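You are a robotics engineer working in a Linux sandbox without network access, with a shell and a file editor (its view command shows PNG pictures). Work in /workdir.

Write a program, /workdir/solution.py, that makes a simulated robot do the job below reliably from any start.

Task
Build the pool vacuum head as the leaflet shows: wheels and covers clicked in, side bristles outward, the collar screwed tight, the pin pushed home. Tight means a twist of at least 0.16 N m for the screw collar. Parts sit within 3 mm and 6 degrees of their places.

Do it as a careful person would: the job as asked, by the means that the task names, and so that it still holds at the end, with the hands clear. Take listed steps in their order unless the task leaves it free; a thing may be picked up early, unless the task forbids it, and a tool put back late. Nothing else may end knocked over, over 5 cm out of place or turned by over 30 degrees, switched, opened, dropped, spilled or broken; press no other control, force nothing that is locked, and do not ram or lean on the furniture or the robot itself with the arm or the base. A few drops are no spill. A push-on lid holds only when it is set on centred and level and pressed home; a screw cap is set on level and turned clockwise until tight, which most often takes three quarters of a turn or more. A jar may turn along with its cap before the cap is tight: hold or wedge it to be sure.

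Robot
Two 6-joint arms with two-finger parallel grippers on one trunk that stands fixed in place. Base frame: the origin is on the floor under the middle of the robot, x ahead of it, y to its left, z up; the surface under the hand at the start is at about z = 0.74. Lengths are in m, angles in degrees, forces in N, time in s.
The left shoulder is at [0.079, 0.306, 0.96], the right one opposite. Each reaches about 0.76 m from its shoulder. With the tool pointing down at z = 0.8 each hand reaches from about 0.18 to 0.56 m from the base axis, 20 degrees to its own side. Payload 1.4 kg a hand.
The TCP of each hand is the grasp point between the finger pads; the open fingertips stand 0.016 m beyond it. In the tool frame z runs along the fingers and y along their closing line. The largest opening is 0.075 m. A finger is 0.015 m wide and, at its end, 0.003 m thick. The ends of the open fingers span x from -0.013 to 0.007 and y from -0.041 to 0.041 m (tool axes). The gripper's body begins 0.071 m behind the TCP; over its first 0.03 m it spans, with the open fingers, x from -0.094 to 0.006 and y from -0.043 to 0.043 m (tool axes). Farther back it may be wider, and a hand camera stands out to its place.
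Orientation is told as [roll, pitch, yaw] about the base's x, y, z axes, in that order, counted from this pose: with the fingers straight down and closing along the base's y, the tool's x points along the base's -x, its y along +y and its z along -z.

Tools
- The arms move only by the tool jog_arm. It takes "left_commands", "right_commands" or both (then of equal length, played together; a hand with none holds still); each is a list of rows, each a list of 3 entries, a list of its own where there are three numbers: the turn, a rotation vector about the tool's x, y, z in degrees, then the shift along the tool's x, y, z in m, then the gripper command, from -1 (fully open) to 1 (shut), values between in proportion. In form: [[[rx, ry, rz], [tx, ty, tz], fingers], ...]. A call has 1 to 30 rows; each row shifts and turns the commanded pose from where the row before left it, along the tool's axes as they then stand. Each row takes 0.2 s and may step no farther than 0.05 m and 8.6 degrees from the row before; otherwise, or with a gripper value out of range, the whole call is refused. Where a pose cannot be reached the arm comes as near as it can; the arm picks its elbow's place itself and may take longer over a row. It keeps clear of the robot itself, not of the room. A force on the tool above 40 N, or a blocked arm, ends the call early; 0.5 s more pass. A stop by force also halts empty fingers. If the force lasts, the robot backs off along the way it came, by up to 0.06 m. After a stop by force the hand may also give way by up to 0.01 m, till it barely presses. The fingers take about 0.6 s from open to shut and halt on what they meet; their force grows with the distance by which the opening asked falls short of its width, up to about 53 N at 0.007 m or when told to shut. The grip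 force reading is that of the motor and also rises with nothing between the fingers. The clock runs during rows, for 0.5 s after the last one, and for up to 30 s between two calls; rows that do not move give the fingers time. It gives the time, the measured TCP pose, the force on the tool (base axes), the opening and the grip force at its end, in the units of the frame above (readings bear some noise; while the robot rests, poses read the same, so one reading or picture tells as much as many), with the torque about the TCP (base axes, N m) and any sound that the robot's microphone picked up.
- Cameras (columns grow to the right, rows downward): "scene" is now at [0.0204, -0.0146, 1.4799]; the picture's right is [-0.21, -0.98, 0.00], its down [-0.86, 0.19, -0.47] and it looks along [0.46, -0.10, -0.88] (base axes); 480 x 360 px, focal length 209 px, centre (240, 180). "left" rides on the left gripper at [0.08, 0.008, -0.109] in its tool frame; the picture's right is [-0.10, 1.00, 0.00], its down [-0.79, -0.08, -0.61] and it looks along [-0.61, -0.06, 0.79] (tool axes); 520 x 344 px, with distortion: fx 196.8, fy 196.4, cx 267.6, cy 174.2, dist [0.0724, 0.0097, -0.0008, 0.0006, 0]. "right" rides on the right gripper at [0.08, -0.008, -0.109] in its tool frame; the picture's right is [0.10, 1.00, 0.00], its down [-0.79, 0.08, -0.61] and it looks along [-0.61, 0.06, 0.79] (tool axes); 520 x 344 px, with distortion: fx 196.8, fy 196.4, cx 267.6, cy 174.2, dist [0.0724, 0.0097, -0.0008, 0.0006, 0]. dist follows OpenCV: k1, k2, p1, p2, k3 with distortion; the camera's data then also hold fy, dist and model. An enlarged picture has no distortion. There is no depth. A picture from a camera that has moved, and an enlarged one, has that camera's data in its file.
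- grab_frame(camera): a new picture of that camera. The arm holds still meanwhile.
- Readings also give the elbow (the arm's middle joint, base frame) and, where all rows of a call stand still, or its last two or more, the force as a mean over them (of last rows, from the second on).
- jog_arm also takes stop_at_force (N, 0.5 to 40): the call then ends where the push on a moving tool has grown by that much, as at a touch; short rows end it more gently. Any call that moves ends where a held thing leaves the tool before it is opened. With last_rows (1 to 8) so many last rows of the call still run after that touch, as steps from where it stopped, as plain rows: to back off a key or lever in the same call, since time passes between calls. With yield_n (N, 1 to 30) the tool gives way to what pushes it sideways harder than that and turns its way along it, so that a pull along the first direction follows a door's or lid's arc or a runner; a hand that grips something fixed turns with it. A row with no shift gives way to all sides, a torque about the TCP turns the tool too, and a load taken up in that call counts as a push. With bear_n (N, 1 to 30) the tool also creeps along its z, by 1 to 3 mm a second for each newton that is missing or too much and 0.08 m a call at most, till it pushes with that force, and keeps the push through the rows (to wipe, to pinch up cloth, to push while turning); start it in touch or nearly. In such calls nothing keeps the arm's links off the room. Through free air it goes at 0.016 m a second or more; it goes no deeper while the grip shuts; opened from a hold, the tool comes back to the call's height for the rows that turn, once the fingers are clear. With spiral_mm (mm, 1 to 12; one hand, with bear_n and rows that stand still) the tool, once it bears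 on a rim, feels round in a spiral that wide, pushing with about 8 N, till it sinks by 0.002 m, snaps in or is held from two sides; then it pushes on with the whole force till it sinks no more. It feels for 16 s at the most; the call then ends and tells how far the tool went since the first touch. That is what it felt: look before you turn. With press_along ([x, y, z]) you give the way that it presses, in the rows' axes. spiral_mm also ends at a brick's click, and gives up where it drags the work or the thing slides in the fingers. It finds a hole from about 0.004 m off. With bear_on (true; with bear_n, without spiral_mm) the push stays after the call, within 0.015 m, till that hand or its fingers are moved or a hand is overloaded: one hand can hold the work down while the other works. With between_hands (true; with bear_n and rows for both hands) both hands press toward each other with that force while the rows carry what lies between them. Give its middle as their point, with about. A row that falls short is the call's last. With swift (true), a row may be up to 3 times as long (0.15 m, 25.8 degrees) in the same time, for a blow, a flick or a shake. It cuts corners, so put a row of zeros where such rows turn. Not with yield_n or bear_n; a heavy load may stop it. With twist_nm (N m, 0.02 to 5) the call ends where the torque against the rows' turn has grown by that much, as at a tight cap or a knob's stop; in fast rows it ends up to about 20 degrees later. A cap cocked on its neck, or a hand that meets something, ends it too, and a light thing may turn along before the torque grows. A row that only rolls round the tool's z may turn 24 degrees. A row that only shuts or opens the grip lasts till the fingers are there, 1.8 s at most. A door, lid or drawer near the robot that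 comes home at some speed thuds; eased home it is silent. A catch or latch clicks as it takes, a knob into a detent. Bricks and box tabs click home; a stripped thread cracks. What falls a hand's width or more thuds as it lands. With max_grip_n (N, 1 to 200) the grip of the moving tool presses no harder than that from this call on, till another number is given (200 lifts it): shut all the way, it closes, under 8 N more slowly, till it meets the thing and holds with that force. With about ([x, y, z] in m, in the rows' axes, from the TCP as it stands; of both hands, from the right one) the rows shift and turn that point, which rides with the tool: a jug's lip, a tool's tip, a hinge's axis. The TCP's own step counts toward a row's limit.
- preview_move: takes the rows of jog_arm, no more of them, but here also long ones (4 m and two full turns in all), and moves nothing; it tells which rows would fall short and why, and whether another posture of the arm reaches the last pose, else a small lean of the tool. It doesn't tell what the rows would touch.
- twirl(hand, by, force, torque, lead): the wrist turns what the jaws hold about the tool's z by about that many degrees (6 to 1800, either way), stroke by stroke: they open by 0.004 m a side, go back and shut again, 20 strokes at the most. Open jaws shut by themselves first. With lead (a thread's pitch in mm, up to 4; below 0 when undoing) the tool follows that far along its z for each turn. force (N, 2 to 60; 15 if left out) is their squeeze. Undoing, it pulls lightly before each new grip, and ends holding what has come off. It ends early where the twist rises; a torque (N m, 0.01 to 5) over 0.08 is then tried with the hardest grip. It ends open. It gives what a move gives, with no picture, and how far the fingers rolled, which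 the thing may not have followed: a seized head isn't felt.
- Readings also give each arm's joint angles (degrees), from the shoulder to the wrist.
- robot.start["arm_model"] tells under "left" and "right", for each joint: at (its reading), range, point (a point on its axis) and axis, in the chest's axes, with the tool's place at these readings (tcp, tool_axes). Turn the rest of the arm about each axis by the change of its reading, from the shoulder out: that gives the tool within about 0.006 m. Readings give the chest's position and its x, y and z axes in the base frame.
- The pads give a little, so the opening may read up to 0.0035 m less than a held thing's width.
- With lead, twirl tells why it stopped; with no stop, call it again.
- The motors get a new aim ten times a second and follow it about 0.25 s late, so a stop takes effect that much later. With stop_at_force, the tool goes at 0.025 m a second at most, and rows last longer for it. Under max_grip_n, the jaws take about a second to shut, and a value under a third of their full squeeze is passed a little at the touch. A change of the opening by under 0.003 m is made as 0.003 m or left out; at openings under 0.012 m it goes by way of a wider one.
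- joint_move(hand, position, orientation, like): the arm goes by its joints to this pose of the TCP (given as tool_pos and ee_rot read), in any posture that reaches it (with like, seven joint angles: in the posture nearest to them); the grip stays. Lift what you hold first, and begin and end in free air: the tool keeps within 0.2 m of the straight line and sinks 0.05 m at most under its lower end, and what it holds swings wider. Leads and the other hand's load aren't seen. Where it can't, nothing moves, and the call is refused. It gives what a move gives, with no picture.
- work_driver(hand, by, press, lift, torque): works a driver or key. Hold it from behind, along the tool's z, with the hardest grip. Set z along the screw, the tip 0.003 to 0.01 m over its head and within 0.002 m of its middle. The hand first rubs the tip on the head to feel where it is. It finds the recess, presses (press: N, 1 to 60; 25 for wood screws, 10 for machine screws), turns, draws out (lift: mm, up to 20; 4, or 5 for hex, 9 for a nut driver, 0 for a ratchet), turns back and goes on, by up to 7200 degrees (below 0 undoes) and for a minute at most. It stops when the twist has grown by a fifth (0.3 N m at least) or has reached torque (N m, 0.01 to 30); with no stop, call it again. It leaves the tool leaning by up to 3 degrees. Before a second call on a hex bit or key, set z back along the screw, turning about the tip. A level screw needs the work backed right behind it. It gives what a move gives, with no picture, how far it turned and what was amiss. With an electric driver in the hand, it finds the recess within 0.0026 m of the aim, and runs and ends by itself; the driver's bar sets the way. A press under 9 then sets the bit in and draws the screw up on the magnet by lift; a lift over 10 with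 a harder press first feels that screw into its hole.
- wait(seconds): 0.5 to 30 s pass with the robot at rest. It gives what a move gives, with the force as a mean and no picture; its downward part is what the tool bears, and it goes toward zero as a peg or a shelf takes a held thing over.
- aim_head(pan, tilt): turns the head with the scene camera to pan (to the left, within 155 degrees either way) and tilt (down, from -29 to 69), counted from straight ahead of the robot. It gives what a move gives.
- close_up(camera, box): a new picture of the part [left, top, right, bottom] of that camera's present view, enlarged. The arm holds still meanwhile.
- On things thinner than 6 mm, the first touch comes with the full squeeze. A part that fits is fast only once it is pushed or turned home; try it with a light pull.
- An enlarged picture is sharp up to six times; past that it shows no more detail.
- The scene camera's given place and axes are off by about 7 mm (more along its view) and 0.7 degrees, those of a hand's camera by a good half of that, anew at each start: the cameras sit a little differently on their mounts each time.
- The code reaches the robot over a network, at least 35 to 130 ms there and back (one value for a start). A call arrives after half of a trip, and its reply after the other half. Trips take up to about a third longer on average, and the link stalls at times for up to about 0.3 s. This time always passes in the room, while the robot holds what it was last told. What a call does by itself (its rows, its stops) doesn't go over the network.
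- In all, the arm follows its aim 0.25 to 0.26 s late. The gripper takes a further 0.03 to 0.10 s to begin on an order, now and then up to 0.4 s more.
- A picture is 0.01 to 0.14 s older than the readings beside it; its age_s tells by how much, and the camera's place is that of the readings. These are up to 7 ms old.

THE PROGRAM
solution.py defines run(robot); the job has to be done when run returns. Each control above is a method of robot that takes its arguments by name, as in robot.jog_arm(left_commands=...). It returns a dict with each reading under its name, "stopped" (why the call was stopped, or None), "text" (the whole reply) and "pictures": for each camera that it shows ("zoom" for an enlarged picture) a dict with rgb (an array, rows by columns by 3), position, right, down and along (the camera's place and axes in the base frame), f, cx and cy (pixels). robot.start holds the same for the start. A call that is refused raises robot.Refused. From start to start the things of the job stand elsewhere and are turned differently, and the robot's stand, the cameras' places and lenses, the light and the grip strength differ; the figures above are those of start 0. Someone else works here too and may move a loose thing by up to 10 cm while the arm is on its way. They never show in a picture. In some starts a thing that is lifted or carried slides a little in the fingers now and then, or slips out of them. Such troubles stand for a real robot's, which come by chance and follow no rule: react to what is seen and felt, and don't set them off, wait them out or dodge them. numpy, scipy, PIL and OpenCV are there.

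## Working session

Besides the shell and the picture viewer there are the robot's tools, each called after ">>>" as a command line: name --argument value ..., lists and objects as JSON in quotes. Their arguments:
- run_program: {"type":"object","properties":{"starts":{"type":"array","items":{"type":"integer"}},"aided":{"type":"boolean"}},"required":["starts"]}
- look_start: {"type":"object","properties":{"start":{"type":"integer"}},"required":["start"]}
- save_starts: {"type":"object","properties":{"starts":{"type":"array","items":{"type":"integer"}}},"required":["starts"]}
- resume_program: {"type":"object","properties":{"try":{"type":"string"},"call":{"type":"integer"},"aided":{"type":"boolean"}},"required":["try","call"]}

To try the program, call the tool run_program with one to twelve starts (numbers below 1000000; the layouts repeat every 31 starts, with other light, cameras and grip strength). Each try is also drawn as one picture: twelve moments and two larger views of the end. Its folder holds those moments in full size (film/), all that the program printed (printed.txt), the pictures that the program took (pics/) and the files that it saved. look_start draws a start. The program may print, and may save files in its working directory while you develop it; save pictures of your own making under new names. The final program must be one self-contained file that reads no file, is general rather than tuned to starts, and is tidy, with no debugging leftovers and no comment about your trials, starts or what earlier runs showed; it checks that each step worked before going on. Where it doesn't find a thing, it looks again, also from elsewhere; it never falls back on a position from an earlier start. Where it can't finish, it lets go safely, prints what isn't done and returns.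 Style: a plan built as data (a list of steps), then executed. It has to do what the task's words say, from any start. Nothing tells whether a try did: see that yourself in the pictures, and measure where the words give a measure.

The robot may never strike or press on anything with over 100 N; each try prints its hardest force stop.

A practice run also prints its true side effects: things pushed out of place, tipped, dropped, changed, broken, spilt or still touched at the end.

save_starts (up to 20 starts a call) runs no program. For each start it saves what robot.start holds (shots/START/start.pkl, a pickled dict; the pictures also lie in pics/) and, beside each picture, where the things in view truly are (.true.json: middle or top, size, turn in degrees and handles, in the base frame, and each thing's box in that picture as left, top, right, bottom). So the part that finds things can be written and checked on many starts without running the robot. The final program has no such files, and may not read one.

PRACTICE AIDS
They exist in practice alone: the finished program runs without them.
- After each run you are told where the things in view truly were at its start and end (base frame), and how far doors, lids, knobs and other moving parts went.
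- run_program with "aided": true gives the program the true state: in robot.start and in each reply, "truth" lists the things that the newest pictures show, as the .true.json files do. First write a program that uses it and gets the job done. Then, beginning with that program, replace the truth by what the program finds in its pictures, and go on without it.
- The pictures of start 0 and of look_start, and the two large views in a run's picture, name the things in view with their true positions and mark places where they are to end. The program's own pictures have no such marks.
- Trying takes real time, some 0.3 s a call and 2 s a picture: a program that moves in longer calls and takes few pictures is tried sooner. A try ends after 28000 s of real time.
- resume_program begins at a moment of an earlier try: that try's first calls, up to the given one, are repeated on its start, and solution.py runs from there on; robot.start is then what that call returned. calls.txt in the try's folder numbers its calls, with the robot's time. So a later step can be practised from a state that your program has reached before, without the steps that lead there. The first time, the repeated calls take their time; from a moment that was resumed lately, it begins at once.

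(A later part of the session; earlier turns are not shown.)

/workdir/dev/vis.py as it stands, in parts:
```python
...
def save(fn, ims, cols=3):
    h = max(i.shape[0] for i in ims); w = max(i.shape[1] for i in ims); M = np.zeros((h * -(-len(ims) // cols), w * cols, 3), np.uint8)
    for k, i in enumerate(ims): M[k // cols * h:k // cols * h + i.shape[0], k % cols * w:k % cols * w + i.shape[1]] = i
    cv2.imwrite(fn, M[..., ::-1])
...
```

```bash
cd /workdir && cat dev/vis.py && cat dev/shapes.py
```

```text
import cv2
from scipy.spatial import ConvexHull
MM = 1e-3
AXES = {'z': np.eye(3), 'x': np.array([[0, 0, 1.], [1, 0, 0], [0, 1, 0]]), 'y': np.array([[0, 1., 0], [0, 0, 1], [1, 0, 0]])}

class Shape:
    """Convex solids (which hide things) and the edges that a picture shows; built in mm."""
    def __init__(s):
        s.solids, s.lines, s.rims, s.barrels, s.corners = [], [], [], [], []
    def solid(s, pts):
        pts = np.array(pts, float) * MM
        eq = ConvexHull(pts).equations
        s.solids.append(eq[np.unique(eq.round(6), axis=0, return_index=True)[1]]); s.corners.append(pts)
    def loop(s, pts, closed=True):
        pts = np.array(pts, float) * MM
        s.lines += list(zip(pts, np.roll(pts, -1, 0)))[:None if closed else -1]
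    def prism(s, outline, axis, lo, hi, edges=True):
        a, b = (np.array([[u, v, w] for u, v in outline], float) @ AXES[axis].T for w in (lo, hi))
        s.solid(np.r_[a, b])
        if edges:
            s.loop(a); s.loop(b); s.lines += list(zip(a * MM, b * MM))
    def box(s, x, y, z, edges=True):
        s.prism([(x[0], y[0]), (x[1], y[0]), (x[1], y[1]), (x[0], y[1])], 'z', *z, edges)
    def rim(s, r, h, axis='z', at=(0, 0)):
        s.rims.append((AXES[axis], np.array([*at, h]) * MM, r * MM))
    def round(s, r, lo, hi, axis='z', at=(0, 0), rims=(0, 1), hides=True):
        if hides:
            a = np.arange(20) * np.pi / 10
            s.prism(np.c_[np.cos(a), np.sin(a)] * r + at, axis, lo, hi, False)
        for i in rims: s.rim(r, (lo, hi)[i], axis, at)
        s.barrels.append((AXES[axis], np.array(at) * MM, r * MM, lo * MM, hi * MM))
    def samples(s, eye, gap):
        """Points on the edges and outlines as seen from eye, and their tangents."""
        lines = list(s.lines); P, D = [], []
        for A, at, r, lo, hi in s.barrels:
            e = (eye @ A)[:2] - at; d = max(np.linalg.norm(e), r * 1.001)
            for sg in (-1, 1):
                a = np.arctan2(e[1], e[0]) + sg * np.arccos(r / d); c = at + r * np.array([np.cos(a), np.sin(a)])
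                lines.append((A @ [*c, lo], A @ [*c, hi]))
        if lines:
            a, b = np.array(lines).transpose(1, 0, 2); L = np.linalg.norm(b - a, axis=1)
            n = np.floor(L / gap + 0.37).astype(int); i = np.repeat(np.arange(len(n)), n)
            t = (np.arange(n.sum()) - np.repeat(np.cumsum(n) - n, n) + 0.5) / n[i]
            P.append(a[i] + t[:, None] * (b - a)[i]); D.append((b - a)[i] / L[i, None])
        for A, c, r in s.rims:
            n = max(8, int(2 * np.pi * r / gap)); a = (np.arange(n) + 0.3) * 2 * np.pi / n
            P.append((c + r * np.c_[np.cos(a), np.sin(a), 0 * a]) @ A.T); D.append(np.c_[-np.sin(a), np.cos(a), 0 * a] @ A.T)
        return np.vstack(P), np.vstack(D)
    def hides(s, P, eye, grow=-0.00012):
        """Which of the points P a solid hides from eye."""
        if not s.solids or not len(P): return np.zeros(len(P), bool)
        E = np.vstack(s.solids).astype(np.float32); first = np.cumsum([0] + [len(e) for e in s.solids[:-1]])
        a = E[:, :3] @ P.T.astype(np.float32) + (E[:, 3:] - np.float32(grow)); b = (E[:, :3] @ eye + E[:, 3] - grow).astype(np.float32)[:, None]
        t = a / np.where(np.abs(a - b) < 1e-9, np.float32(1e-9), a - b)
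        enter = np.maximum.reduceat(np.where(a > 0, np.where(b > 0, np.float32(9), t), np.float32(0)), first)
        leave = np.minimum.reduceat(np.where(b > 0, t, np.float32(1)), first)
        return (enter < leave).any(0)

def apply(T, P): return P @ T[:3, :3].T + T[:3, 3]

class Picture:
    def __init__(s, p, T=None):
        s.rgb = p['rgb']; s.f = p['f']; s.c = np.array([p['cx'], p['cy']]) - 0.5
        s.T = campose(p) if T is None else T
        s.size = np.array(s.rgb.shape[1::-1])
        s.img = cv2.GaussianBlur(np.sqrt(s.rgb.astype(np.float32) + 4) * 16, (0, 0), 0.7)
    def pixels(s, C): return C[..., :2] / np.maximum(C[..., 2:], 1e-3) * s.f + s.c
    def project(s, P): return s.pixels(apply(inv(s.T), np.atleast_2d(P)))
    def ray(s, u): 
        u = np.atleast_2d(u); return np.c_[(u - s.c) / s.f, np.ones(len(u))] @ s.T[:3, :3].T
    def on_level(s, u, z):
        r = s.ray(u); return s.T[:3, 3] + r * ((z - s.T[2, 3]) / r[:, 2:])

def visible(shape, T, pic, others=(), gap_px=5, gap=None):
    eye = apply(inv(T), pic.T[:3, 3])
    if gap is None: gap = gap_px * max(0.1, abs(pic.T[:3, 2] @ (T[:3, 3] - pic.T[:3, 3]))) / pic.f
    P, D = shape.samples(eye, gap); M = inv(pic.T) @ T; C = apply(M, P); u = pic.pixels(C)
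    i = np.flatnonzero((C[:, 2] > 0.02) & (u > 3).all(1) & (u < pic.size - 4).all(1))
    i = i[~shape.hides(P[i], eye)]
    for o, To, grow in others:
        i = i[~o.hides(apply(inv(To) @ T, P[i]), apply(inv(To), pic.T[:3, 3]), grow)]
    t = pic.pixels(C[i] + 1e-4 * D[i] @ M[:3, :3].T) - u[i]; L = np.linalg.norm(t, axis=1)
    keep = L > 0.2 * 1e-4 * pic.f / C[i, 2]; i = i[keep]; t = t[keep] / L[keep, None]
    return P[i], u[i], np.c_[-t[:, 1], t[:, 0]], i

def edge_marks(img, u, n, reach, K=4, floor=1.6):
    """The strongest steps of colour along the normals n: their offsets in px and their strengths."""
    o = np.arange(-reach - 2, reach + 3, dtype=np.float32); t = np.c_[n[:, 1], -n[:, 0]]
    g = []
    for side in (-1.5, 0, 1.5):
        xy = ((u + side * t)[:, None] + o[None, :, None] * n[:, None]).astype(np.float32)
        v = cv2.remap(img, xy[..., 0], xy[..., 1], cv2.INTER_LINEAR, borderMode=cv2.BORDER_REPLICATE).reshape(len(u), len(o), -1)
        g.append((v[:, 2:] - v[:, :-2]) / 2)
    m = np.linalg.norm(sum(g) / 3, axis=2) - 0.5 * np.linalg.norm(g[0] - g[2], axis=2)
    a, b, c = m[:, :-2], m[:, 1:-1], m[:, 2:]
    peak = np.where((b > a) & (b >= c) & (b > floor), b, 0)
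    off = o[2:-2] + np.clip(0.5 * (a - c) / np.minimum(a - 2 * b + c, -1e-6), -0.5, 0.5)
    k = np.argsort(-peak * np.exp(-0.5 * (o[2:-2] / reach) ** 2), axis=1)[:, :K]
    return np.take_along_axis(off, k, 1), np.take_along_axis(peak, k, 1)

def pick_marks(r, w, sigma):
    """Soft choice among each point's marks: the residual and its weight."""
    like = w / (w + 5) * np.exp(-0.5 * (r / sigma) ** 2); k = like.argmax(1)[:, None]
    return np.take_along_axis(r, k, 1)[:, 0], np.take_along_axis(like, k, 1)[:, 0]

def slopes(pic, T, P, n):
    """How a twist (shift, turn) of the shape in its own frame moves each point along its normal."""
    M = inv(pic.T) @ T; C = apply(M, P)
    g = np.c_[n, -(n * C[:, :2]).sum(1) / C[:, 2]] * (pic.f / C[:, 2:]) @ M[:3, :3]
    return pic.pixels(C), np.c_[g, np.cross(P, g)]
def twist(x): return pose(x[:3], rotv(x[3:]))
def untwist(T): return np.r_[T[:3, 3], logr(T[:3, :3])]

def fit(shape, T, pics, info, others=(), reaches=(10, 5, 3), T0=None, gap_px=5):
    T0 = T if T0 is None else T0
    for reach in reaches:
        data = []
        for pic in pics:
            P, u, n, _ = visible(shape, T, pic, others, gap_px)
            if len(P): data.append((pic, P, u, n, *edge_marks(pic.img, u, n, reach)))
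        if not data: return T, 0.0, info, 0
        for sigma in np.geomspace(reach * 0.6, max(0.7, reach * 0.2), 6):
            H = info.copy(); b = -info @ untwist(inv(T0) @ T); good = []
            for pic, P, u, n, off, w in data:
                v, J = slopes(pic, T, P, n)
                r, like = pick_marks(off - ((v - u) * n).sum(1)[:, None], w, sigma)
                k = like / (4 * sigma ** 2)
                H += (J.T * k) @ J; b += J.T @ (k * r); good.append(like)
            T = T @ twist(np.linalg.solve(H, b))
    good = np.concatenate(good)
    return T, good.mean(), H, len(good)

def shift_search(shape, T, pic, others, reach, img=None, gap_px=5):
    P, u, n, _ = visible(shape, T, pic, others, gap_px)
    img = pic.img if img is None else img
    b = cv2.GaussianBlur(img, (0, 0), 1.2); gx = cv2.Sobel(b, -1, 1, 0) / 8; gy = cv2.Sobel(b, -1, 0, 1) / 8
    if b.ndim == 2: gx = gx[..., None]; gy = gy[..., None]
    xx, yy, xy = (gx * gx).sum(2), (gy * gy).sum(2), (gx * gy).sum(2); m = xx + yy + 9
    A, B = (np.pad(v / m, reach + 1) for v in (xx - yy, 2 * xy)); S = 0
    for (x, y), (c, s_) in zip(np.round(u).astype(int) + 1, n):
        S = S + (c * c - s_ * s_) * A[y:y + 2 * reach + 1, x:x + 2 * reach + 1] + 2 * c * s_ * B[y:y + 2 * reach + 1, x:x + 2 * reach + 1]
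    j, i = np.unravel_index(np.argmax(S), S.shape)
    return np.array([i - reach, j - reach]), S.max() / len(u), u.mean(0)

def draw(pic, items, scale=2, others=(), crop=None):
    im = cv2.resize(pic.rgb, None, fx=scale, fy=scale, interpolation=cv2.INTER_CUBIC).copy()
    for k, (shape, T) in enumerate(items):
        _, u, n, _ = visible(shape, T, pic, others, 3)
        for p in u: cv2.circle(im, tuple(np.round(((p + 0.5) * scale - 0.5) * 16).astype(int)), 10, [(255, 0, 0), (0, 255, 0), (255, 0, 255), (255, 255, 0)][k % 4], -1, cv2.LINE_AA, 4)
    return im
def save(fn, ims, cols=3):
    h = max(i.shape[0] for i in ims); w = max(i.shape[1] for i in ims); M = np.zeros((h * -(-len(ims) // cols), w * cols, 3), np.uint8)
    for k, i in enumerate(ims): M[k // cols * h:k // cols * h + i.shape[0], k % cols * w:k % cols * w + i.shape[1]] = i
    cv2.imwrite(fn, M[..., ::-1])
def undist(p):
    K = np.array([[p['f'], 0, p['cx'] - .5], [0, p['fy'], p['cy'] - .5], [0, 0, 1]]); f = 215.
    K2 = np.array([[f, 0, p['cx'] - .5], [0, f, p['cy'] - .5], [0, 0, 1]])
    return dict(p, rgb=cv2.undistort(p['rgb'], K, np.array(p['dist']), None, K2), f=f)
def top_view(pics, z, x=(0.14, 0.78), y=(-0.78, 0.76), res=0.001):
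    X, Y = np.meshgrid(np.arange(x[1], x[0], -res), np.arange(y[1], y[0], -res), indexing='ij')
    P = np.stack([X, Y, np.full_like(X, z)], -1).reshape(-1, 3); out = np.zeros(X.shape + (3,), np.uint8); best = np.zeros(X.shape)
    for p in pics:
        u = p.project(P).astype(np.float32).reshape(X.shape + (2,)); m = np.minimum(u, p.size - 1 - u).min(2)
        k = m > best; out[k] = cv2.remap(p.rgb, u[..., 0], u[..., 1], cv2.INTER_LINEAR)[k]; best = np.maximum(best, m)
    return out
DECK=dict(hx=75,hy=180,th=5.6,sy=134,sx=36,sw=8.5,sl=21.5,fy=77,fl=30.7,fw=18.7,fh=5,ft=3.3,fc=1.3,fch=2,ty=169,tt=1.95,tl=22,tH=17.2,br=21.85,bh=32.6,sr=16.45,sh=47.1,si=13.3,lx=54,lw=10.8,lt=5.9,lh=43.85,tr=22.1,t0=16,cy0=8.9,cy1=17.2,cg=3.8,ct=4.25,cc=1.6,cch=2.3,ch=10.6,gx=11.67,gt=2.5,gw=12.3,gh=15.6,py=18.7,pt=3.55,pw=5.6,ph=39.65,hz=34.2,hr=4.4,cy2=17.4,t1=29.7,s1=45.5,s2=15.3)
def wall(s,axis,inner,sg,t,h,c,ch,lo,hi,z0=0):
    o=[(inner,z0),(inner+sg*t,z0),(inner+sg*t,h),(inner+sg*c,h),(inner,h-ch)]
    s.prism(o if axis=='x' else [(b,a) for a,b in o],axis,lo,hi)
def deck_shape(g=DECK,level=9):
    g=type('G',(),g); s=Shape()
    s.loop([(-g.hx,-g.hy,0),(g.hx,-g.hy,0),(g.hx,g.hy,0),(-g.hx,g.hy,0)])
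    if level>0:
        s.loop([(-g.hx,-g.hy,-g.th),(g.hx,-g.hy,-g.th),(g.hx,g.hy,-g.th),(-g.hx,g.hy,-g.th)])
        s.box((-g.hx,g.hx),(-g.hy,g.hy),(-g.th,0),False)
    for a in(-1,1):
        for b in(-1,1):
            x,y=a*g.sx,b*g.sy
            s.loop([(x-g.sl,y-g.sw,0),(x+g.sl,y-g.sw,0),(x+g.sl,y+g.sw,0),(x-g.sl,y+g.sw,0)])
            if level>0:
                for c in(-1,1):
                    wall(s,'x',y+c*g.cy1,c,g.ct,g.ch,g.cc,g.cch,x-g.cg-g.ct,x+g.cg+g.ct)
                    for d in(-1,1): wall(s,'y',x+d*g.cg,d,g.ct,g.ch,g.cc,g.cch,y+c*g.cy0,y+c*g.cy2)
                y=b*g.fy
                for c in(-1,1):
                    wall(s,'x',y+c*(g.fl-g.ft),c,g.ft,g.fh,g.fc,g.fch,x-g.fw,x+g.fw)
                    wall(s,'y',x+c*(g.fw-g.ft),c,g.ft,g.fh,g.fc,g.fch,y-g.fl+g.ft,y+g.fl-g.ft)
        if level>0:
            s.box((-g.tl,g.tl),(a*g.ty-g.tt,a*g.ty+g.tt),(0,g.tH))
            s.box((g.lx+a*g.gx,g.lx+a*(g.gx+g.gt)),(-g.gw,g.gw),(0,g.gh))
            s.rim(g.hr,a*g.lt,'y',(g.hz,g.lx))
    if level>0:
        s.round(g.br,0,g.t0,rims=(0,)); s.round(g.tr,g.t0,g.t1,rims=(1,)); s.round(g.br,g.t1,g.bh,rims=(1,)); s.round(g.sr,g.bh,g.s1); s.round(g.s2,g.s1,g.sh,rims=(1,)); s.barrels.pop(); s.rim(g.si,g.sh)
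        s.box((g.lx-g.lw,g.lx+g.lw),(-g.lt,g.lt),(0,g.lh))
        s.box((g.lx-g.pw,g.lx+g.pw),(g.py,g.py+g.pt),(0,g.ph))
    return s
def hand_shape(w):
    s=Shape(); h=w*500
    for sg in(-1,1):
        s.solid([(x,sg*(h+t),z) for x,t,z in [(-3,0,16),(3,0,16),(0,3,16),(7,0,0),(-13,0,0),(-3,7,0),(6,0,-71),(-60,0,-71),(6,30,-71),(-60,30,-71)]])
    s.box((-94,8),(-50,50),(-140,-68),False)
    return s
```

```bash
cd /workdir && cat dev/g9.py; cat dev/x4.py; cat dev/lib.py; cat dev/geofit.py; cat dev/g4.py
```

```text
from lib import *
ims=[]; P=[]
for st in(2,12):
    D=pickle.load(open(f'../runs/007_start{st}/log.pkl','rb')); side='right'; P+=D['pics']
    ch=Chain(D['start']['arm_model'][side],np.array(D['start']['chest position']))
    def row(e):
        r=e['r']; T=pose(r[side+'_tool_pos'],rpy(r[side+'_ee_rot'])); q=np.radians(r[side+'_joint angles'])[JOINTS]; J=ch.fk(q,True)[1]; F=np.r_[r[side+'_mean force'],r[side+'_moment']]
        return ch.ik(e['cmd'])[0],q,J.T@F,F,T
    im2=[]
    for j in range(6):
        R=[row(e) for e in D['log'] if e['tag']==('sweep',j)]; qc,q,tau=[np.array([x[i] for x in R]) for i in range(3)]
        ims.append(scatter(np.degrees(qc[:,j]),np.degrees(qc-q)[:,j],title='J%d c-q'%(j+1),line=True)); im2.append(scatter(np.degrees(qc-q)[:,j],tau[:,j],title='tau',line=True))
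    ims+=im2
    if st==2:
      for e in D['log']:
        if e['tag'][0]=='press': qc,q,tau,F,T=row(e); print('%.3f'%e['cmd'][2,3],T[:3,3]*1e3,to_rpy(T[:3,:3]),'dq',np.degrees(qc-q),'tau',tau,'F',F[:3])
save('../tmp/a.png',ims,6)
pickle.dump(P,open('../tmp/p7.pkl','wb')); print([p['tag'] for p in P if p['tag']!='finger'])
def run(robot):
    L, R = Arm(robot,'left'), Arm(robot,'right'); log=[]; park([L,R]); pics=[]
    truth=robot.start['truth']
    deck=np.array([t for t in truth if 'deck' in t['name']][0]['centre'])
    def rec(a,tag): log.append(dict(tag=tag,side=a.side,cmd=a.cmd.copy(),r={k:v for k,v in a.r.items() if k.startswith(a.side) or k=='time'}))
    def cu(cam,b,tag,a): pics.append(dict(tag=tag,side=a.side,r={k:v for k,v in a.r.items() if k.startswith(a.side)},z=robot.close_up(camera=cam,box=[int(v) for v in b])['pictures']['zoom']))
    a=R; T0=pose([deck[0]-.13,deck[1]-.02,0.86],Rz(.5)@DOWN); 
    a.swing(a.chain.ik(pose([.3,-.3,.95],DOWN))[0]); a.go(T0); a.jm(T0); q0=a.chain.ik(T0)[0]
    T0=pose([deck[0],deck[1],0.87],Rz(.5)@DOWN); a.go(T0); a.jm(T0); q0=a.chain.ik(T0)[0]
    for j in range(6):
        amp=[1.5,3,3,3,3,3][j]
        for x in np.r_[np.linspace(0,1,5)[1:],np.linspace(1,-1,13)[1:],np.linspace(-1,1,13)[1:],0]:
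            q=q0.copy(); q[j]+=np.radians(x*amp); a.go(a.chain.fk(q),rest=2); rec(a,('sweep',j))
    a.swing(a.chain.ik(pose([.3,-.3,.95],DOWN))[0])
    for b in(R,L):
        for g in(-1,-.5,0,.4,.7,1):
            b.grip=g; b.run(b.still(4)); cu(b.side,(175,115,365,241),'finger',b)
        b.grip=-1; b.run(b.still(4))
    T0=pose([deck[0]-.135,deck[1]-.1,0.80],Rz(.3)@DOWN); a.grip=1; a.go(pose(T0[:3,3]+[0,0,.1],T0[:3,:3]),T0); 
    for z in np.r_[np.arange(.77,.69,-.005),np.arange(.69,.78,.01)]:
        T0[2,3]=z; r=a.go(T0,rest=3); rec(a,('press',0))
        if r['stopped']: break
    a.go(pose(T0[:3,3]+[0,0,.15],T0[:3,:3])); a.grip=-1
    robot.aim_head(pan=0,tilt=50); sc=robot.grab_frame(camera='scene')['pictures']['scene']
    for roll in(0,1,2):
        p=np.array([.3,-.05,1.12]); v=p-sc['position']; v/=np.linalg.norm(v); z=np.array([0.35,1,0.]); z-=v*(v@z); z/=np.linalg.norm(z)
        for sg in(1,-1):
            Rm=np.array([np.cross(sg*v,z),sg*v,z]).T@Rz([0,np.pi/2,.5][roll]); q,m=a.chain.ik(pose(p,Rm))
            if m>.05:
                a.swing(q); u=proj(sc,p-z*.03)[0]; cu('scene',(u[0]-48,u[1]-36,u[0]+48,u[1]+36),'side',a); break
    a.swing(a.chain.ik(pose([.25,-.3,.95],DOWN))[0])
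    fork=np.array([t['centre'] for t in truth if 'fork' in t['name'] and 'pin' not in t['name']][0])
    def view(a,X,yaw,pitch,dist,h,tag):
        Rm=Rz(yaw)@Ry(pitch)@DOWN; T=pose(X-Rm@(np.array([.08,0,-.109])+np.array([-.35,0,.94])*dist),Rm); q,m=a.chain.ik(T)
        if m<.05 or T[2,3]<.84: print('skip',tag,yaw); return
        a.swing(q); C=inv(a.T@pose([.08,0,-.109],np.array([[-.1*a.chain.m,1,0],[-.79,-.08*a.chain.m,-.61],[-.61,-.06*a.chain.m,.79]]).T))@np.r_[X,1]
        u=C[:2]/C[2]*197+[267.6,174.2]; w=h/C[2]*197; u=np.clip(u,[w,w*0.66],[520-w,344-w*.66]); cu(a.side,[u[0]-w,u[1]-w*.66,u[0]+w,u[1]+w*.66],tag,a)
    for yaw in(-.9,0,.9): view(R,fork,yaw,-.7,.23,.13,'fork')
    for yaw in(-.5,.2,.9): view(R,np.array([deck[0]+.15,deck[1]-.08,.755]),yaw,-.35,.26,.10,'collar')
    park([R])
    for t in truth:
        if 'wheel' in t['name'] and t['centre'][2]<.759:
            L.swing(L.chain.ik(pose([.3,.3,.95],DOWN))[0])
            for yaw in(-1.8,-.9,0,.9): view(L,np.array(t['centre']),yaw,-.1,.21,.06,'wheel')
    pickle.dump(dict(log=log,pics=pics,start={k:v for k,v in robot.start.items() if k!='pictures'}),open('log.pkl','wb'))
import os
_d=os.path.dirname(__file__)
for _f in ('base.py','vis.py','shapes.py'): exec(open(os.path.join(_d,_f)).read())
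np.set_printoptions(precision=2,suppress=True,linewidth=200)
def scatter(x,y,c=None,title='',size=(250,170),line=False):
    x=np.array(x,float);y=np.array(y,float); im=np.full((size[1],size[0],3),255,np.uint8)
    X=10+(x-x.min())/(np.ptp(x)+1e-9)*(size[0]-20); Y=size[1]-18-(y-y.min())/(np.ptp(y)+1e-9)*(size[1]-40)
    for i in range(len(x)):
        cv2.circle(im,(int(X[i]),int(Y[i])),2,(0,0,0) if c is None else (220,0,0) if c[i]>0 else (0,0,220),-1)
        if line and i: cv2.line(im,(int(X[i-1]),int(Y[i-1])),(int(X[i]),int(Y[i])),(120,120,120),1)
    cv2.putText(im,'%s y %.2f..%.2f'%(title,y.min(),y.max()),(3,12),0,.4,(0,0,0)); cv2.putText(im,'x %.3g..%.3g'%(x.min(),x.max()),(3,size[1]-3),0,.4,(0,0,0)); im[:,-1]=0; im[-1]=0
    return im
from lib import *
def geofit(build,g,free,views,reach,iters=4,gap=1.37e-3,prior=1.5,pinfo=None):
    """views: list of dict(T, pics, others)."""
    g=dict(g); n=len(free); g0=np.array([g[k] for k in free],float)
    pinfo=np.diag([1/.01**2]*3+[1/.05**2]*3) if pinfo is None else pinfo
    for it in range(iters):
        s=build(g); sp=[build({**g,k:g[k]+1e-3}) for k in free]; blocks=[]
        for v in views:
            rows=[]; dP=None
            for pic in v['pics']:
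                gp=gap*(3 if pic.f<300 else 1)
                P,u,nn,i=visible(s,v['T'],pic,v['others'],gap=gp)
                if len(P)==0: continue
                eye=apply(inv(v['T']),pic.T[:3,3]); N=len(s.samples(eye,gp)[0])
                _,J=slopes(pic,v['T'],P,nn); Jg=np.zeros((len(P),n))
                for j,x in enumerate(sp):
                    Q=x.samples(eye,gp)[0]
                    if len(Q)==N: Jg[:,j]=np.clip(((Q[i]-P)*J[:,:3]).sum(1)/1e-3,-50,50)
                rch=int(max(2,round(reach*pic.f/900)))
                off,w=edge_marks(pic.img,u,nn,rch); rows.append((J,Jg,off,w,np.full(len(P),float(rch))))
            blocks.append([np.concatenate(x) for x in zip(*rows)] if rows else None)
        xg=np.zeros(n); xs=[np.zeros(6) for _ in views]; cur=np.array([g[k] for k in free])
        for f in np.geomspace(.6,.25,5):
            S=np.eye(n)/prior**2; bs=(g0-cur)/prior**2; keep=[]; Q=[]
            for B,x,v in zip(blocks,xs,views):
                if B is None: keep.append(None); continue
                J,Jg,off,w,rch=B; pred=J@x+Jg@xg; sig=np.maximum(.6,f*rch)[:,None]
                r,like=pick_marks(off-pred[:,None],w,sig); k=like/(4*sig[:,0]**2); y=r+pred; Q.append(like); v['q']=like.mean()
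                H=(J.T*k)@J+v.get('info',pinfo); C=(J.T*k)@Jg; b=J.T@(k*y); Hi=np.linalg.inv(H)
                S+=(Jg.T*k)@Jg-C.T@Hi@C; bs=bs+Jg.T@(k*y)-C.T@Hi@b; keep.append((Hi,C,b))
            xg=np.linalg.solve(S,bs); xs=[np.zeros(6) if K is None else K[0]@(K[2]-K[1]@xg) for K in keep]
        for k,d in zip(free,xg): g[k]=float(g[k]+d)
        for v,x in zip(views,xs): v['T']=v['T']@twist(x)
    print('reach',reach,'q %.3f'%np.concatenate(Q).mean())
    return g
def pg(g): return 'dict('+','.join('%s=%.2f'%kv for kv in g.items())+')'
from geofit import *
g=DECK
s0=deck_shape(g,level=0); s1=deck_shape(g); HS=hand_shape(.075); G=0.05/2**.5; out={}
for st in(13,2,3):
    D=pickle.load(open(f'../runs/006_start{st}/log.pkl','rb')); c=[t for t in D['start']['truth'] if 'deck' in t['name']][0]['centre']
    Td=pose([0.3457+G*round((c[0]-.3457)/G),G*round(c[1]/G),0.756]); last={}
    for k,e in enumerate(D['log']):
        if e['tag']!='deck': continue
        s=e['side']; r=e['r']; Tt=pose(r[s+'_tool_pos'],rpy(r[s+'_ee_rot'])); oth=[(HS,Tt,0.005)]
        pics=[Picture(z) for z in e['z']]; pic=pics[0]; rgb=pic.rgb.astype(np.float32)
        blue=np.clip(((rgb[...,2]-rgb[...,0])/(rgb[...,2]+rgb[...,0]+30)-0.1)*400,0,80)
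        best=None; p2=Picture(e['z'][0]); p2.img=cv2.GaussianBlur(blue,(0,0),.7); info=np.diag([1/.015**2]*3+[1/.07**2]*3)
        for roll in np.radians([-6,-3,0,3,6]):
            T=pic.T@pose(R=rotv([0,0,roll]))@inv(pic.T)@Td
            d,sc,um=shift_search(s0,T,pic,oth,35,blue)
            a=pic.ray(um)[0];b=pic.ray(um+d)[0]; v=np.cross(a,b)/np.linalg.norm(a)/np.linalg.norm(b)
            T=pose(pic.T[:3,3])@pose(R=rotv(v))@pose(-pic.T[:3,3])@T
            T,q,H,n=fit(s0,T,[p2],info,oth,(16,10,6,3))
            T,q,H,n=fit(s0,T,[pic],info,oth,(3,2))
            if best is None or q*n>best[1]*best[2]: best=(T,q,n)
        T,q,H,n=fit(s1,best[0],pics,info,oth,(4,3,2),gap_px=7)
        out[st,k]=dict(T=T,q=q,n=n,Td=Td,H=H)
    0 and print(st,[round(float(v['q']),2) for kk,v in out.items() if kk[0]==st])
pickle.dump(out,open('../tmp/g4.pkl','wb'))
```

```bash
cd /workdir/dev && sed -i "s/F=np.r_\[r\[side+'_mean force'\]/F=np.r_[r.get(side+'_mean force',r[side+'_wrist_force'])/" g9.py && OMP_NUM_THREADS=1 python g9.py
```

```text
0.770 [ 215.7 -168.   776.1] [ 0.4 -0.7 17.6] dq [ 0.17  1.01  1.   -1.21  0.2   0.58] tau [-0.15 -0.63 -0.44  0.22  0.12 -0.13] F [ 0.92 -0.78  3.88]
0.765 [ 215.2 -168.2  771.2] [ 0.4 -0.6 17.6] dq [ 0.17  1.04  0.86 -1.2   0.2   0.48] tau [-0.17 -0.84 -0.81  0.    0.1  -0.08] F [ 1.43 -0.21  4.05]
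0.760 [ 215.6 -168.1  765.4] [ 0.4 -0.7 17.6] dq [ 0.17  1.    0.9  -1.09  0.2   0.48] tau [-0.09 -0.69 -0.44  0.2   0.1  -0.1 ] F [ 0.64 -0.49  4.06]
0.755 [ 215.7 -168.2  761. ] [ 0.4 -0.7 17.5] dq [ 0.17  1.17  0.81 -1.18  0.2   0.48] tau [ 0.01 -0.79 -0.55  0.16 -0.04 -0.06] F [0.5  0.09 4.34]
0.759 [ 216.  -167.8  759.3] [ 0.4 -0.7 17.5] dq [ 0.07  0.1   0.03 -0.03 -0.05  0.17] tau [-0.04  0.03  0.03  0.01  0.02 -0.01] F [ 0.1 -0.2 -0.1]
0.759 [ 216.9 -167.3  758.9] [ 0.5 -1.  17.5] dq [ 0.07  0.1   0.03 -0.04 -0.05  0.06] tau [-0.16  0.17  0.16  0.02  0.13 -0.02] F [ 0.3 -0.7 -0.7]
0.759 [ 216.8 -167.3  758.9] [ 0.5 -1.  17.5] dq [ 0.09  0.05  0.09 -0.14 -0.02  0.09] tau [ 0.03  0.19  0.41  0.25 -0.01 -0.03] F [-0.7 -0.5  0.1]
0.759 [ 216.8 -167.4  758.9] [ 0.5 -1.  17.6] dq [ 0.09  0.05  0.09 -0.14 -0.02  0.09] tau [ 0.08 -0.07 -0.12 -0.03 -0.08  0.02] F [0.  0.5 0.2]
0.759 [ 216.9 -167.5  758.8] [ 0.5 -1.  17.5] dq [ 0.11 -0.05  0.13 -0.18 -0.02  0.1 ] tau [-0.03 -0.11 -0.29 -0.16  0.02  0.  ] F [ 0.6  0.3 -0.1]
0.759 [ 216.7 -167.4  758.8] [ 0.5 -1.  17.5] dq [ 0.02  0.02  0.04 -0.07 -0.05  0.12] tau [ 0.08  0.06  0.19  0.14 -0.06 -0.  ] F [-0.5  0.   0.3]
0.759 [ 216.8 -167.6  758.8] [ 0.5 -1.  17.5] dq [ 0.08  0.01  0.07 -0.08 -0.05  0.08] tau [-0.03 -0.01 -0.12 -0.09 -0.01  0.02] F [ 0.3  0.2 -0.3]
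0.758 [ 216.8 -167.6  758.8] [ 0.5 -1.  17.5] dq [ 0.06  0.02  0.08 -0.11 -0.05  0.06] tau [-0.07  0.04  0.08  0.04  0.07 -0.03] F [ 0.1 -0.4  0. ]
0.758 [ 216.7 -167.6  758.7] [ 0.5 -1.  17.5] dq [ 0.06  0.02  0.08 -0.11 -0.05  0.06] tau [-0.07 -0.16 -0.4  -0.22  0.02  0.05] F [ 0.8  0.5 -0.1]
0.759 [ 216.8 -167.8  758.7] [ 0.5 -1.  17.5] dq [ 0.08 -0.01  0.1  -0.09 -0.05  0.07] tau [ 0.11 -0.09 -0.33 -0.21 -0.08  0.05] F [ 0.3  1.  -0.4]
0.758 [ 216.8 -167.8  758.7] [ 0.5 -1.  17.5] dq [ 0.04  0.01  0.1  -0.12 -0.05  0.04] tau [-0.   -0.14 -0.04  0.05 -0.03 -0.  ] F [-0.1 -0.1  0.8]
0.758 [ 216.7 -167.8  758.7] [ 0.5 -1.  17.5] dq [ 0.02  0.03  0.02 -0.15 -0.05  0.02] tau [ 0.17  0.1   0.11  0.04 -0.09 -0.02] F [-0.5  0.4 -0.3]
0.758 [ 216.7 -167.8  758.7] [ 0.5 -1.  17.5] dq [ 0.04 -0.01  0.03 -0.13 -0.05  0.04] tau [-0.16 -0.09 -0.23 -0.13  0.15 -0.03] F [ 0.9 -0.3 -0.1]
0.758 [ 216.7 -167.8  758.6] [ 0.5 -1.  17.5] dq [ 0.04  0.01  0.04 -0.16 -0.05  0.04] tau [ 0.12 -0.2  -0.27 -0.06 -0.09  0.01] F [0.1 0.7 0.7]
0.758 [ 216.6 -167.8  758.6] [ 0.5 -1.  17.5] dq [ 0.04  0.01  0.04 -0.16 -0.05  0.04] tau [ 0.09 -0.15 -0.34 -0.16 -0.05  0.04] F [0.3 0.9 0.1]
0.758 [ 216.6 -167.9  758.6] [ 0.5 -0.9 17.5] dq [ 0.04  0.04  0.04 -0.19 -0.05  0.04] tau [ 0.04  0.12  0.21  0.11 -0.01  0.  ] F [-0.4 -0.1 -0.1]
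0.758 [ 216.6 -167.9  758.6] [ 0.5 -0.9 17.5] dq [ 0.03  0.02  0.07 -0.2  -0.05  0.03] tau [-0.01 -0.15 -0.24 -0.06  0.01 -0.02] F [0.5 0.2 0.5]
0.758 [ 216.5 -167.9  758.5] [ 0.5 -0.9 17.5] dq [ 0.03  0.02  0.07 -0.2  -0.05  0.03] tau [ 0.05  0.1   0.04 -0.02 -0.02 -0.03] F [ 0.   0.1 -0.5]
0.758 [ 216.4 -168.   758.5] [ 0.5 -0.9 17.5] dq [ 0.01  0.07  0.01 -0.1  -0.09  0.  ] tau [-0.05 -0.21 -0.25 -0.09  0.01  0.01] F [0.4 0.1 0.6]
0.758 [ 216.3 -167.9  758.5] [ 0.5 -0.9 17.5] dq [ 0.01  0.01  0.08 -0.2  -0.05  0.01] tau [ 0.01  0.08  0.26  0.17 -0.01 -0.02] F [-0.5 -0.4  0.3]
0.760 [ 215.4 -168.   758.8] [ 0.4 -0.8 17.5] dq [ 0.17 -0.5   0.5   0.81  0.1   0.48] tau [-0.13 -0.29 -1.17 -0.8   0.12 -0.04] F [ 2.72  1.17 -1.78]
0.770 [ 212.  -171.   765.8] [ 0.1  0.1 17.5] dq [ 0.17 -1.19 -0.    1.09  0.1   0.58] tau [-0.16  0.08 -1.1  -1.11  0.17 -0.04] F [ 3.11  1.28 -4.71]
0.780 [ 208.2 -173.6  775. ] [-0.1  0.7 17.6] dq [ 0.17 -1.07 -0.51  0.88  0.1   0.58] tau [-0.13  0.48 -0.28 -0.71  0.21 -0.04] F [ 1.77  0.41 -5.03]
['side', 'side', 'side', 'fork', 'fork', 'fork', 'collar', 'collar', 'collar', 'wheel', 'wheel', 'wheel', 'wheel', 'side', 'side', 'side', 'fork', 'fork', 'fork', 'collar', 'collar', 'collar', 'wheel', 'wheel', 'wheel', 'wheel']
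```

View /workdir/tmp/a.png

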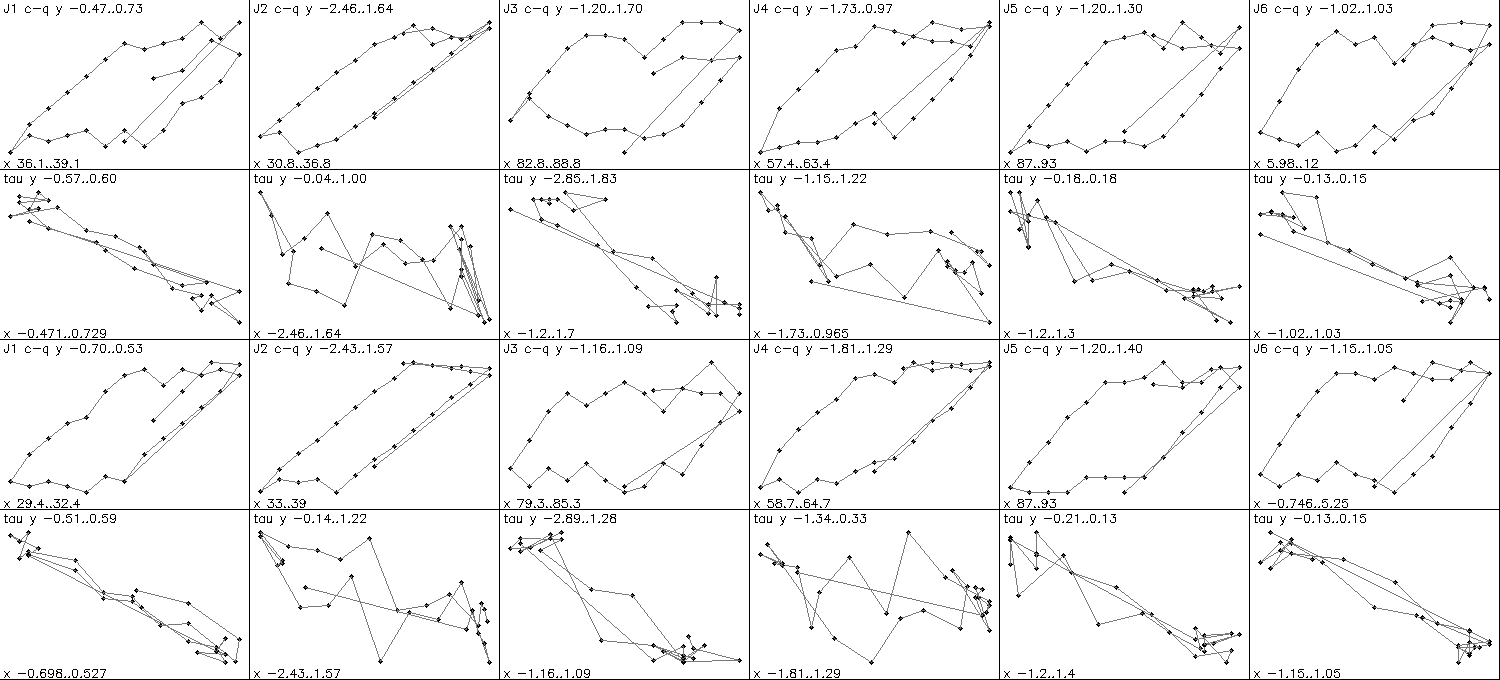

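```bash
cd /workdir/dev && cat > v1.py <<'E'
from lib import *
P=pickle.load(open('../tmp/p7.pkl','rb'))
save('../tmp/a.png',[p['z']['rgb'] for p in P if p['tag']=='finger'][:12:1][:6]+[p['z']['rgb'] for p in P if p['tag']=='side'][:3],3)
save('../tmp/b.png',[p['z']['rgb'] for p in P if p['tag']in('fork','collar')],3)
save('../tmp/c.png',[p['z']['rgb'] for p in P if p['tag']in('wheel',)],3)
print([(p['side'],p['r'][p['side']+'_gripper_width']) for p in P if p['tag']=='finger'])
E
python v1.py
```

```text
[('right', 0.075), ('right', 0.056), ('right', 0.038), ('right', 0.023), ('right', 0.0111), ('right', 0.0), ('left', 0.075), ('left', 0.056), ('left', 0.038), ('left', 0.023), ('left', 0.0111), ('left', 0.0), ('right', 0.075), ('right', 0.0561), ('right', 0.0381), ('right', 0.0231), ('right', 0.011), ('right', 0.0), ('left', 0.075), ('left', 0.0561), ('left', 0.0381), ('left', 0.0231), ('left', 0.011), ('left', 0.0)]
```

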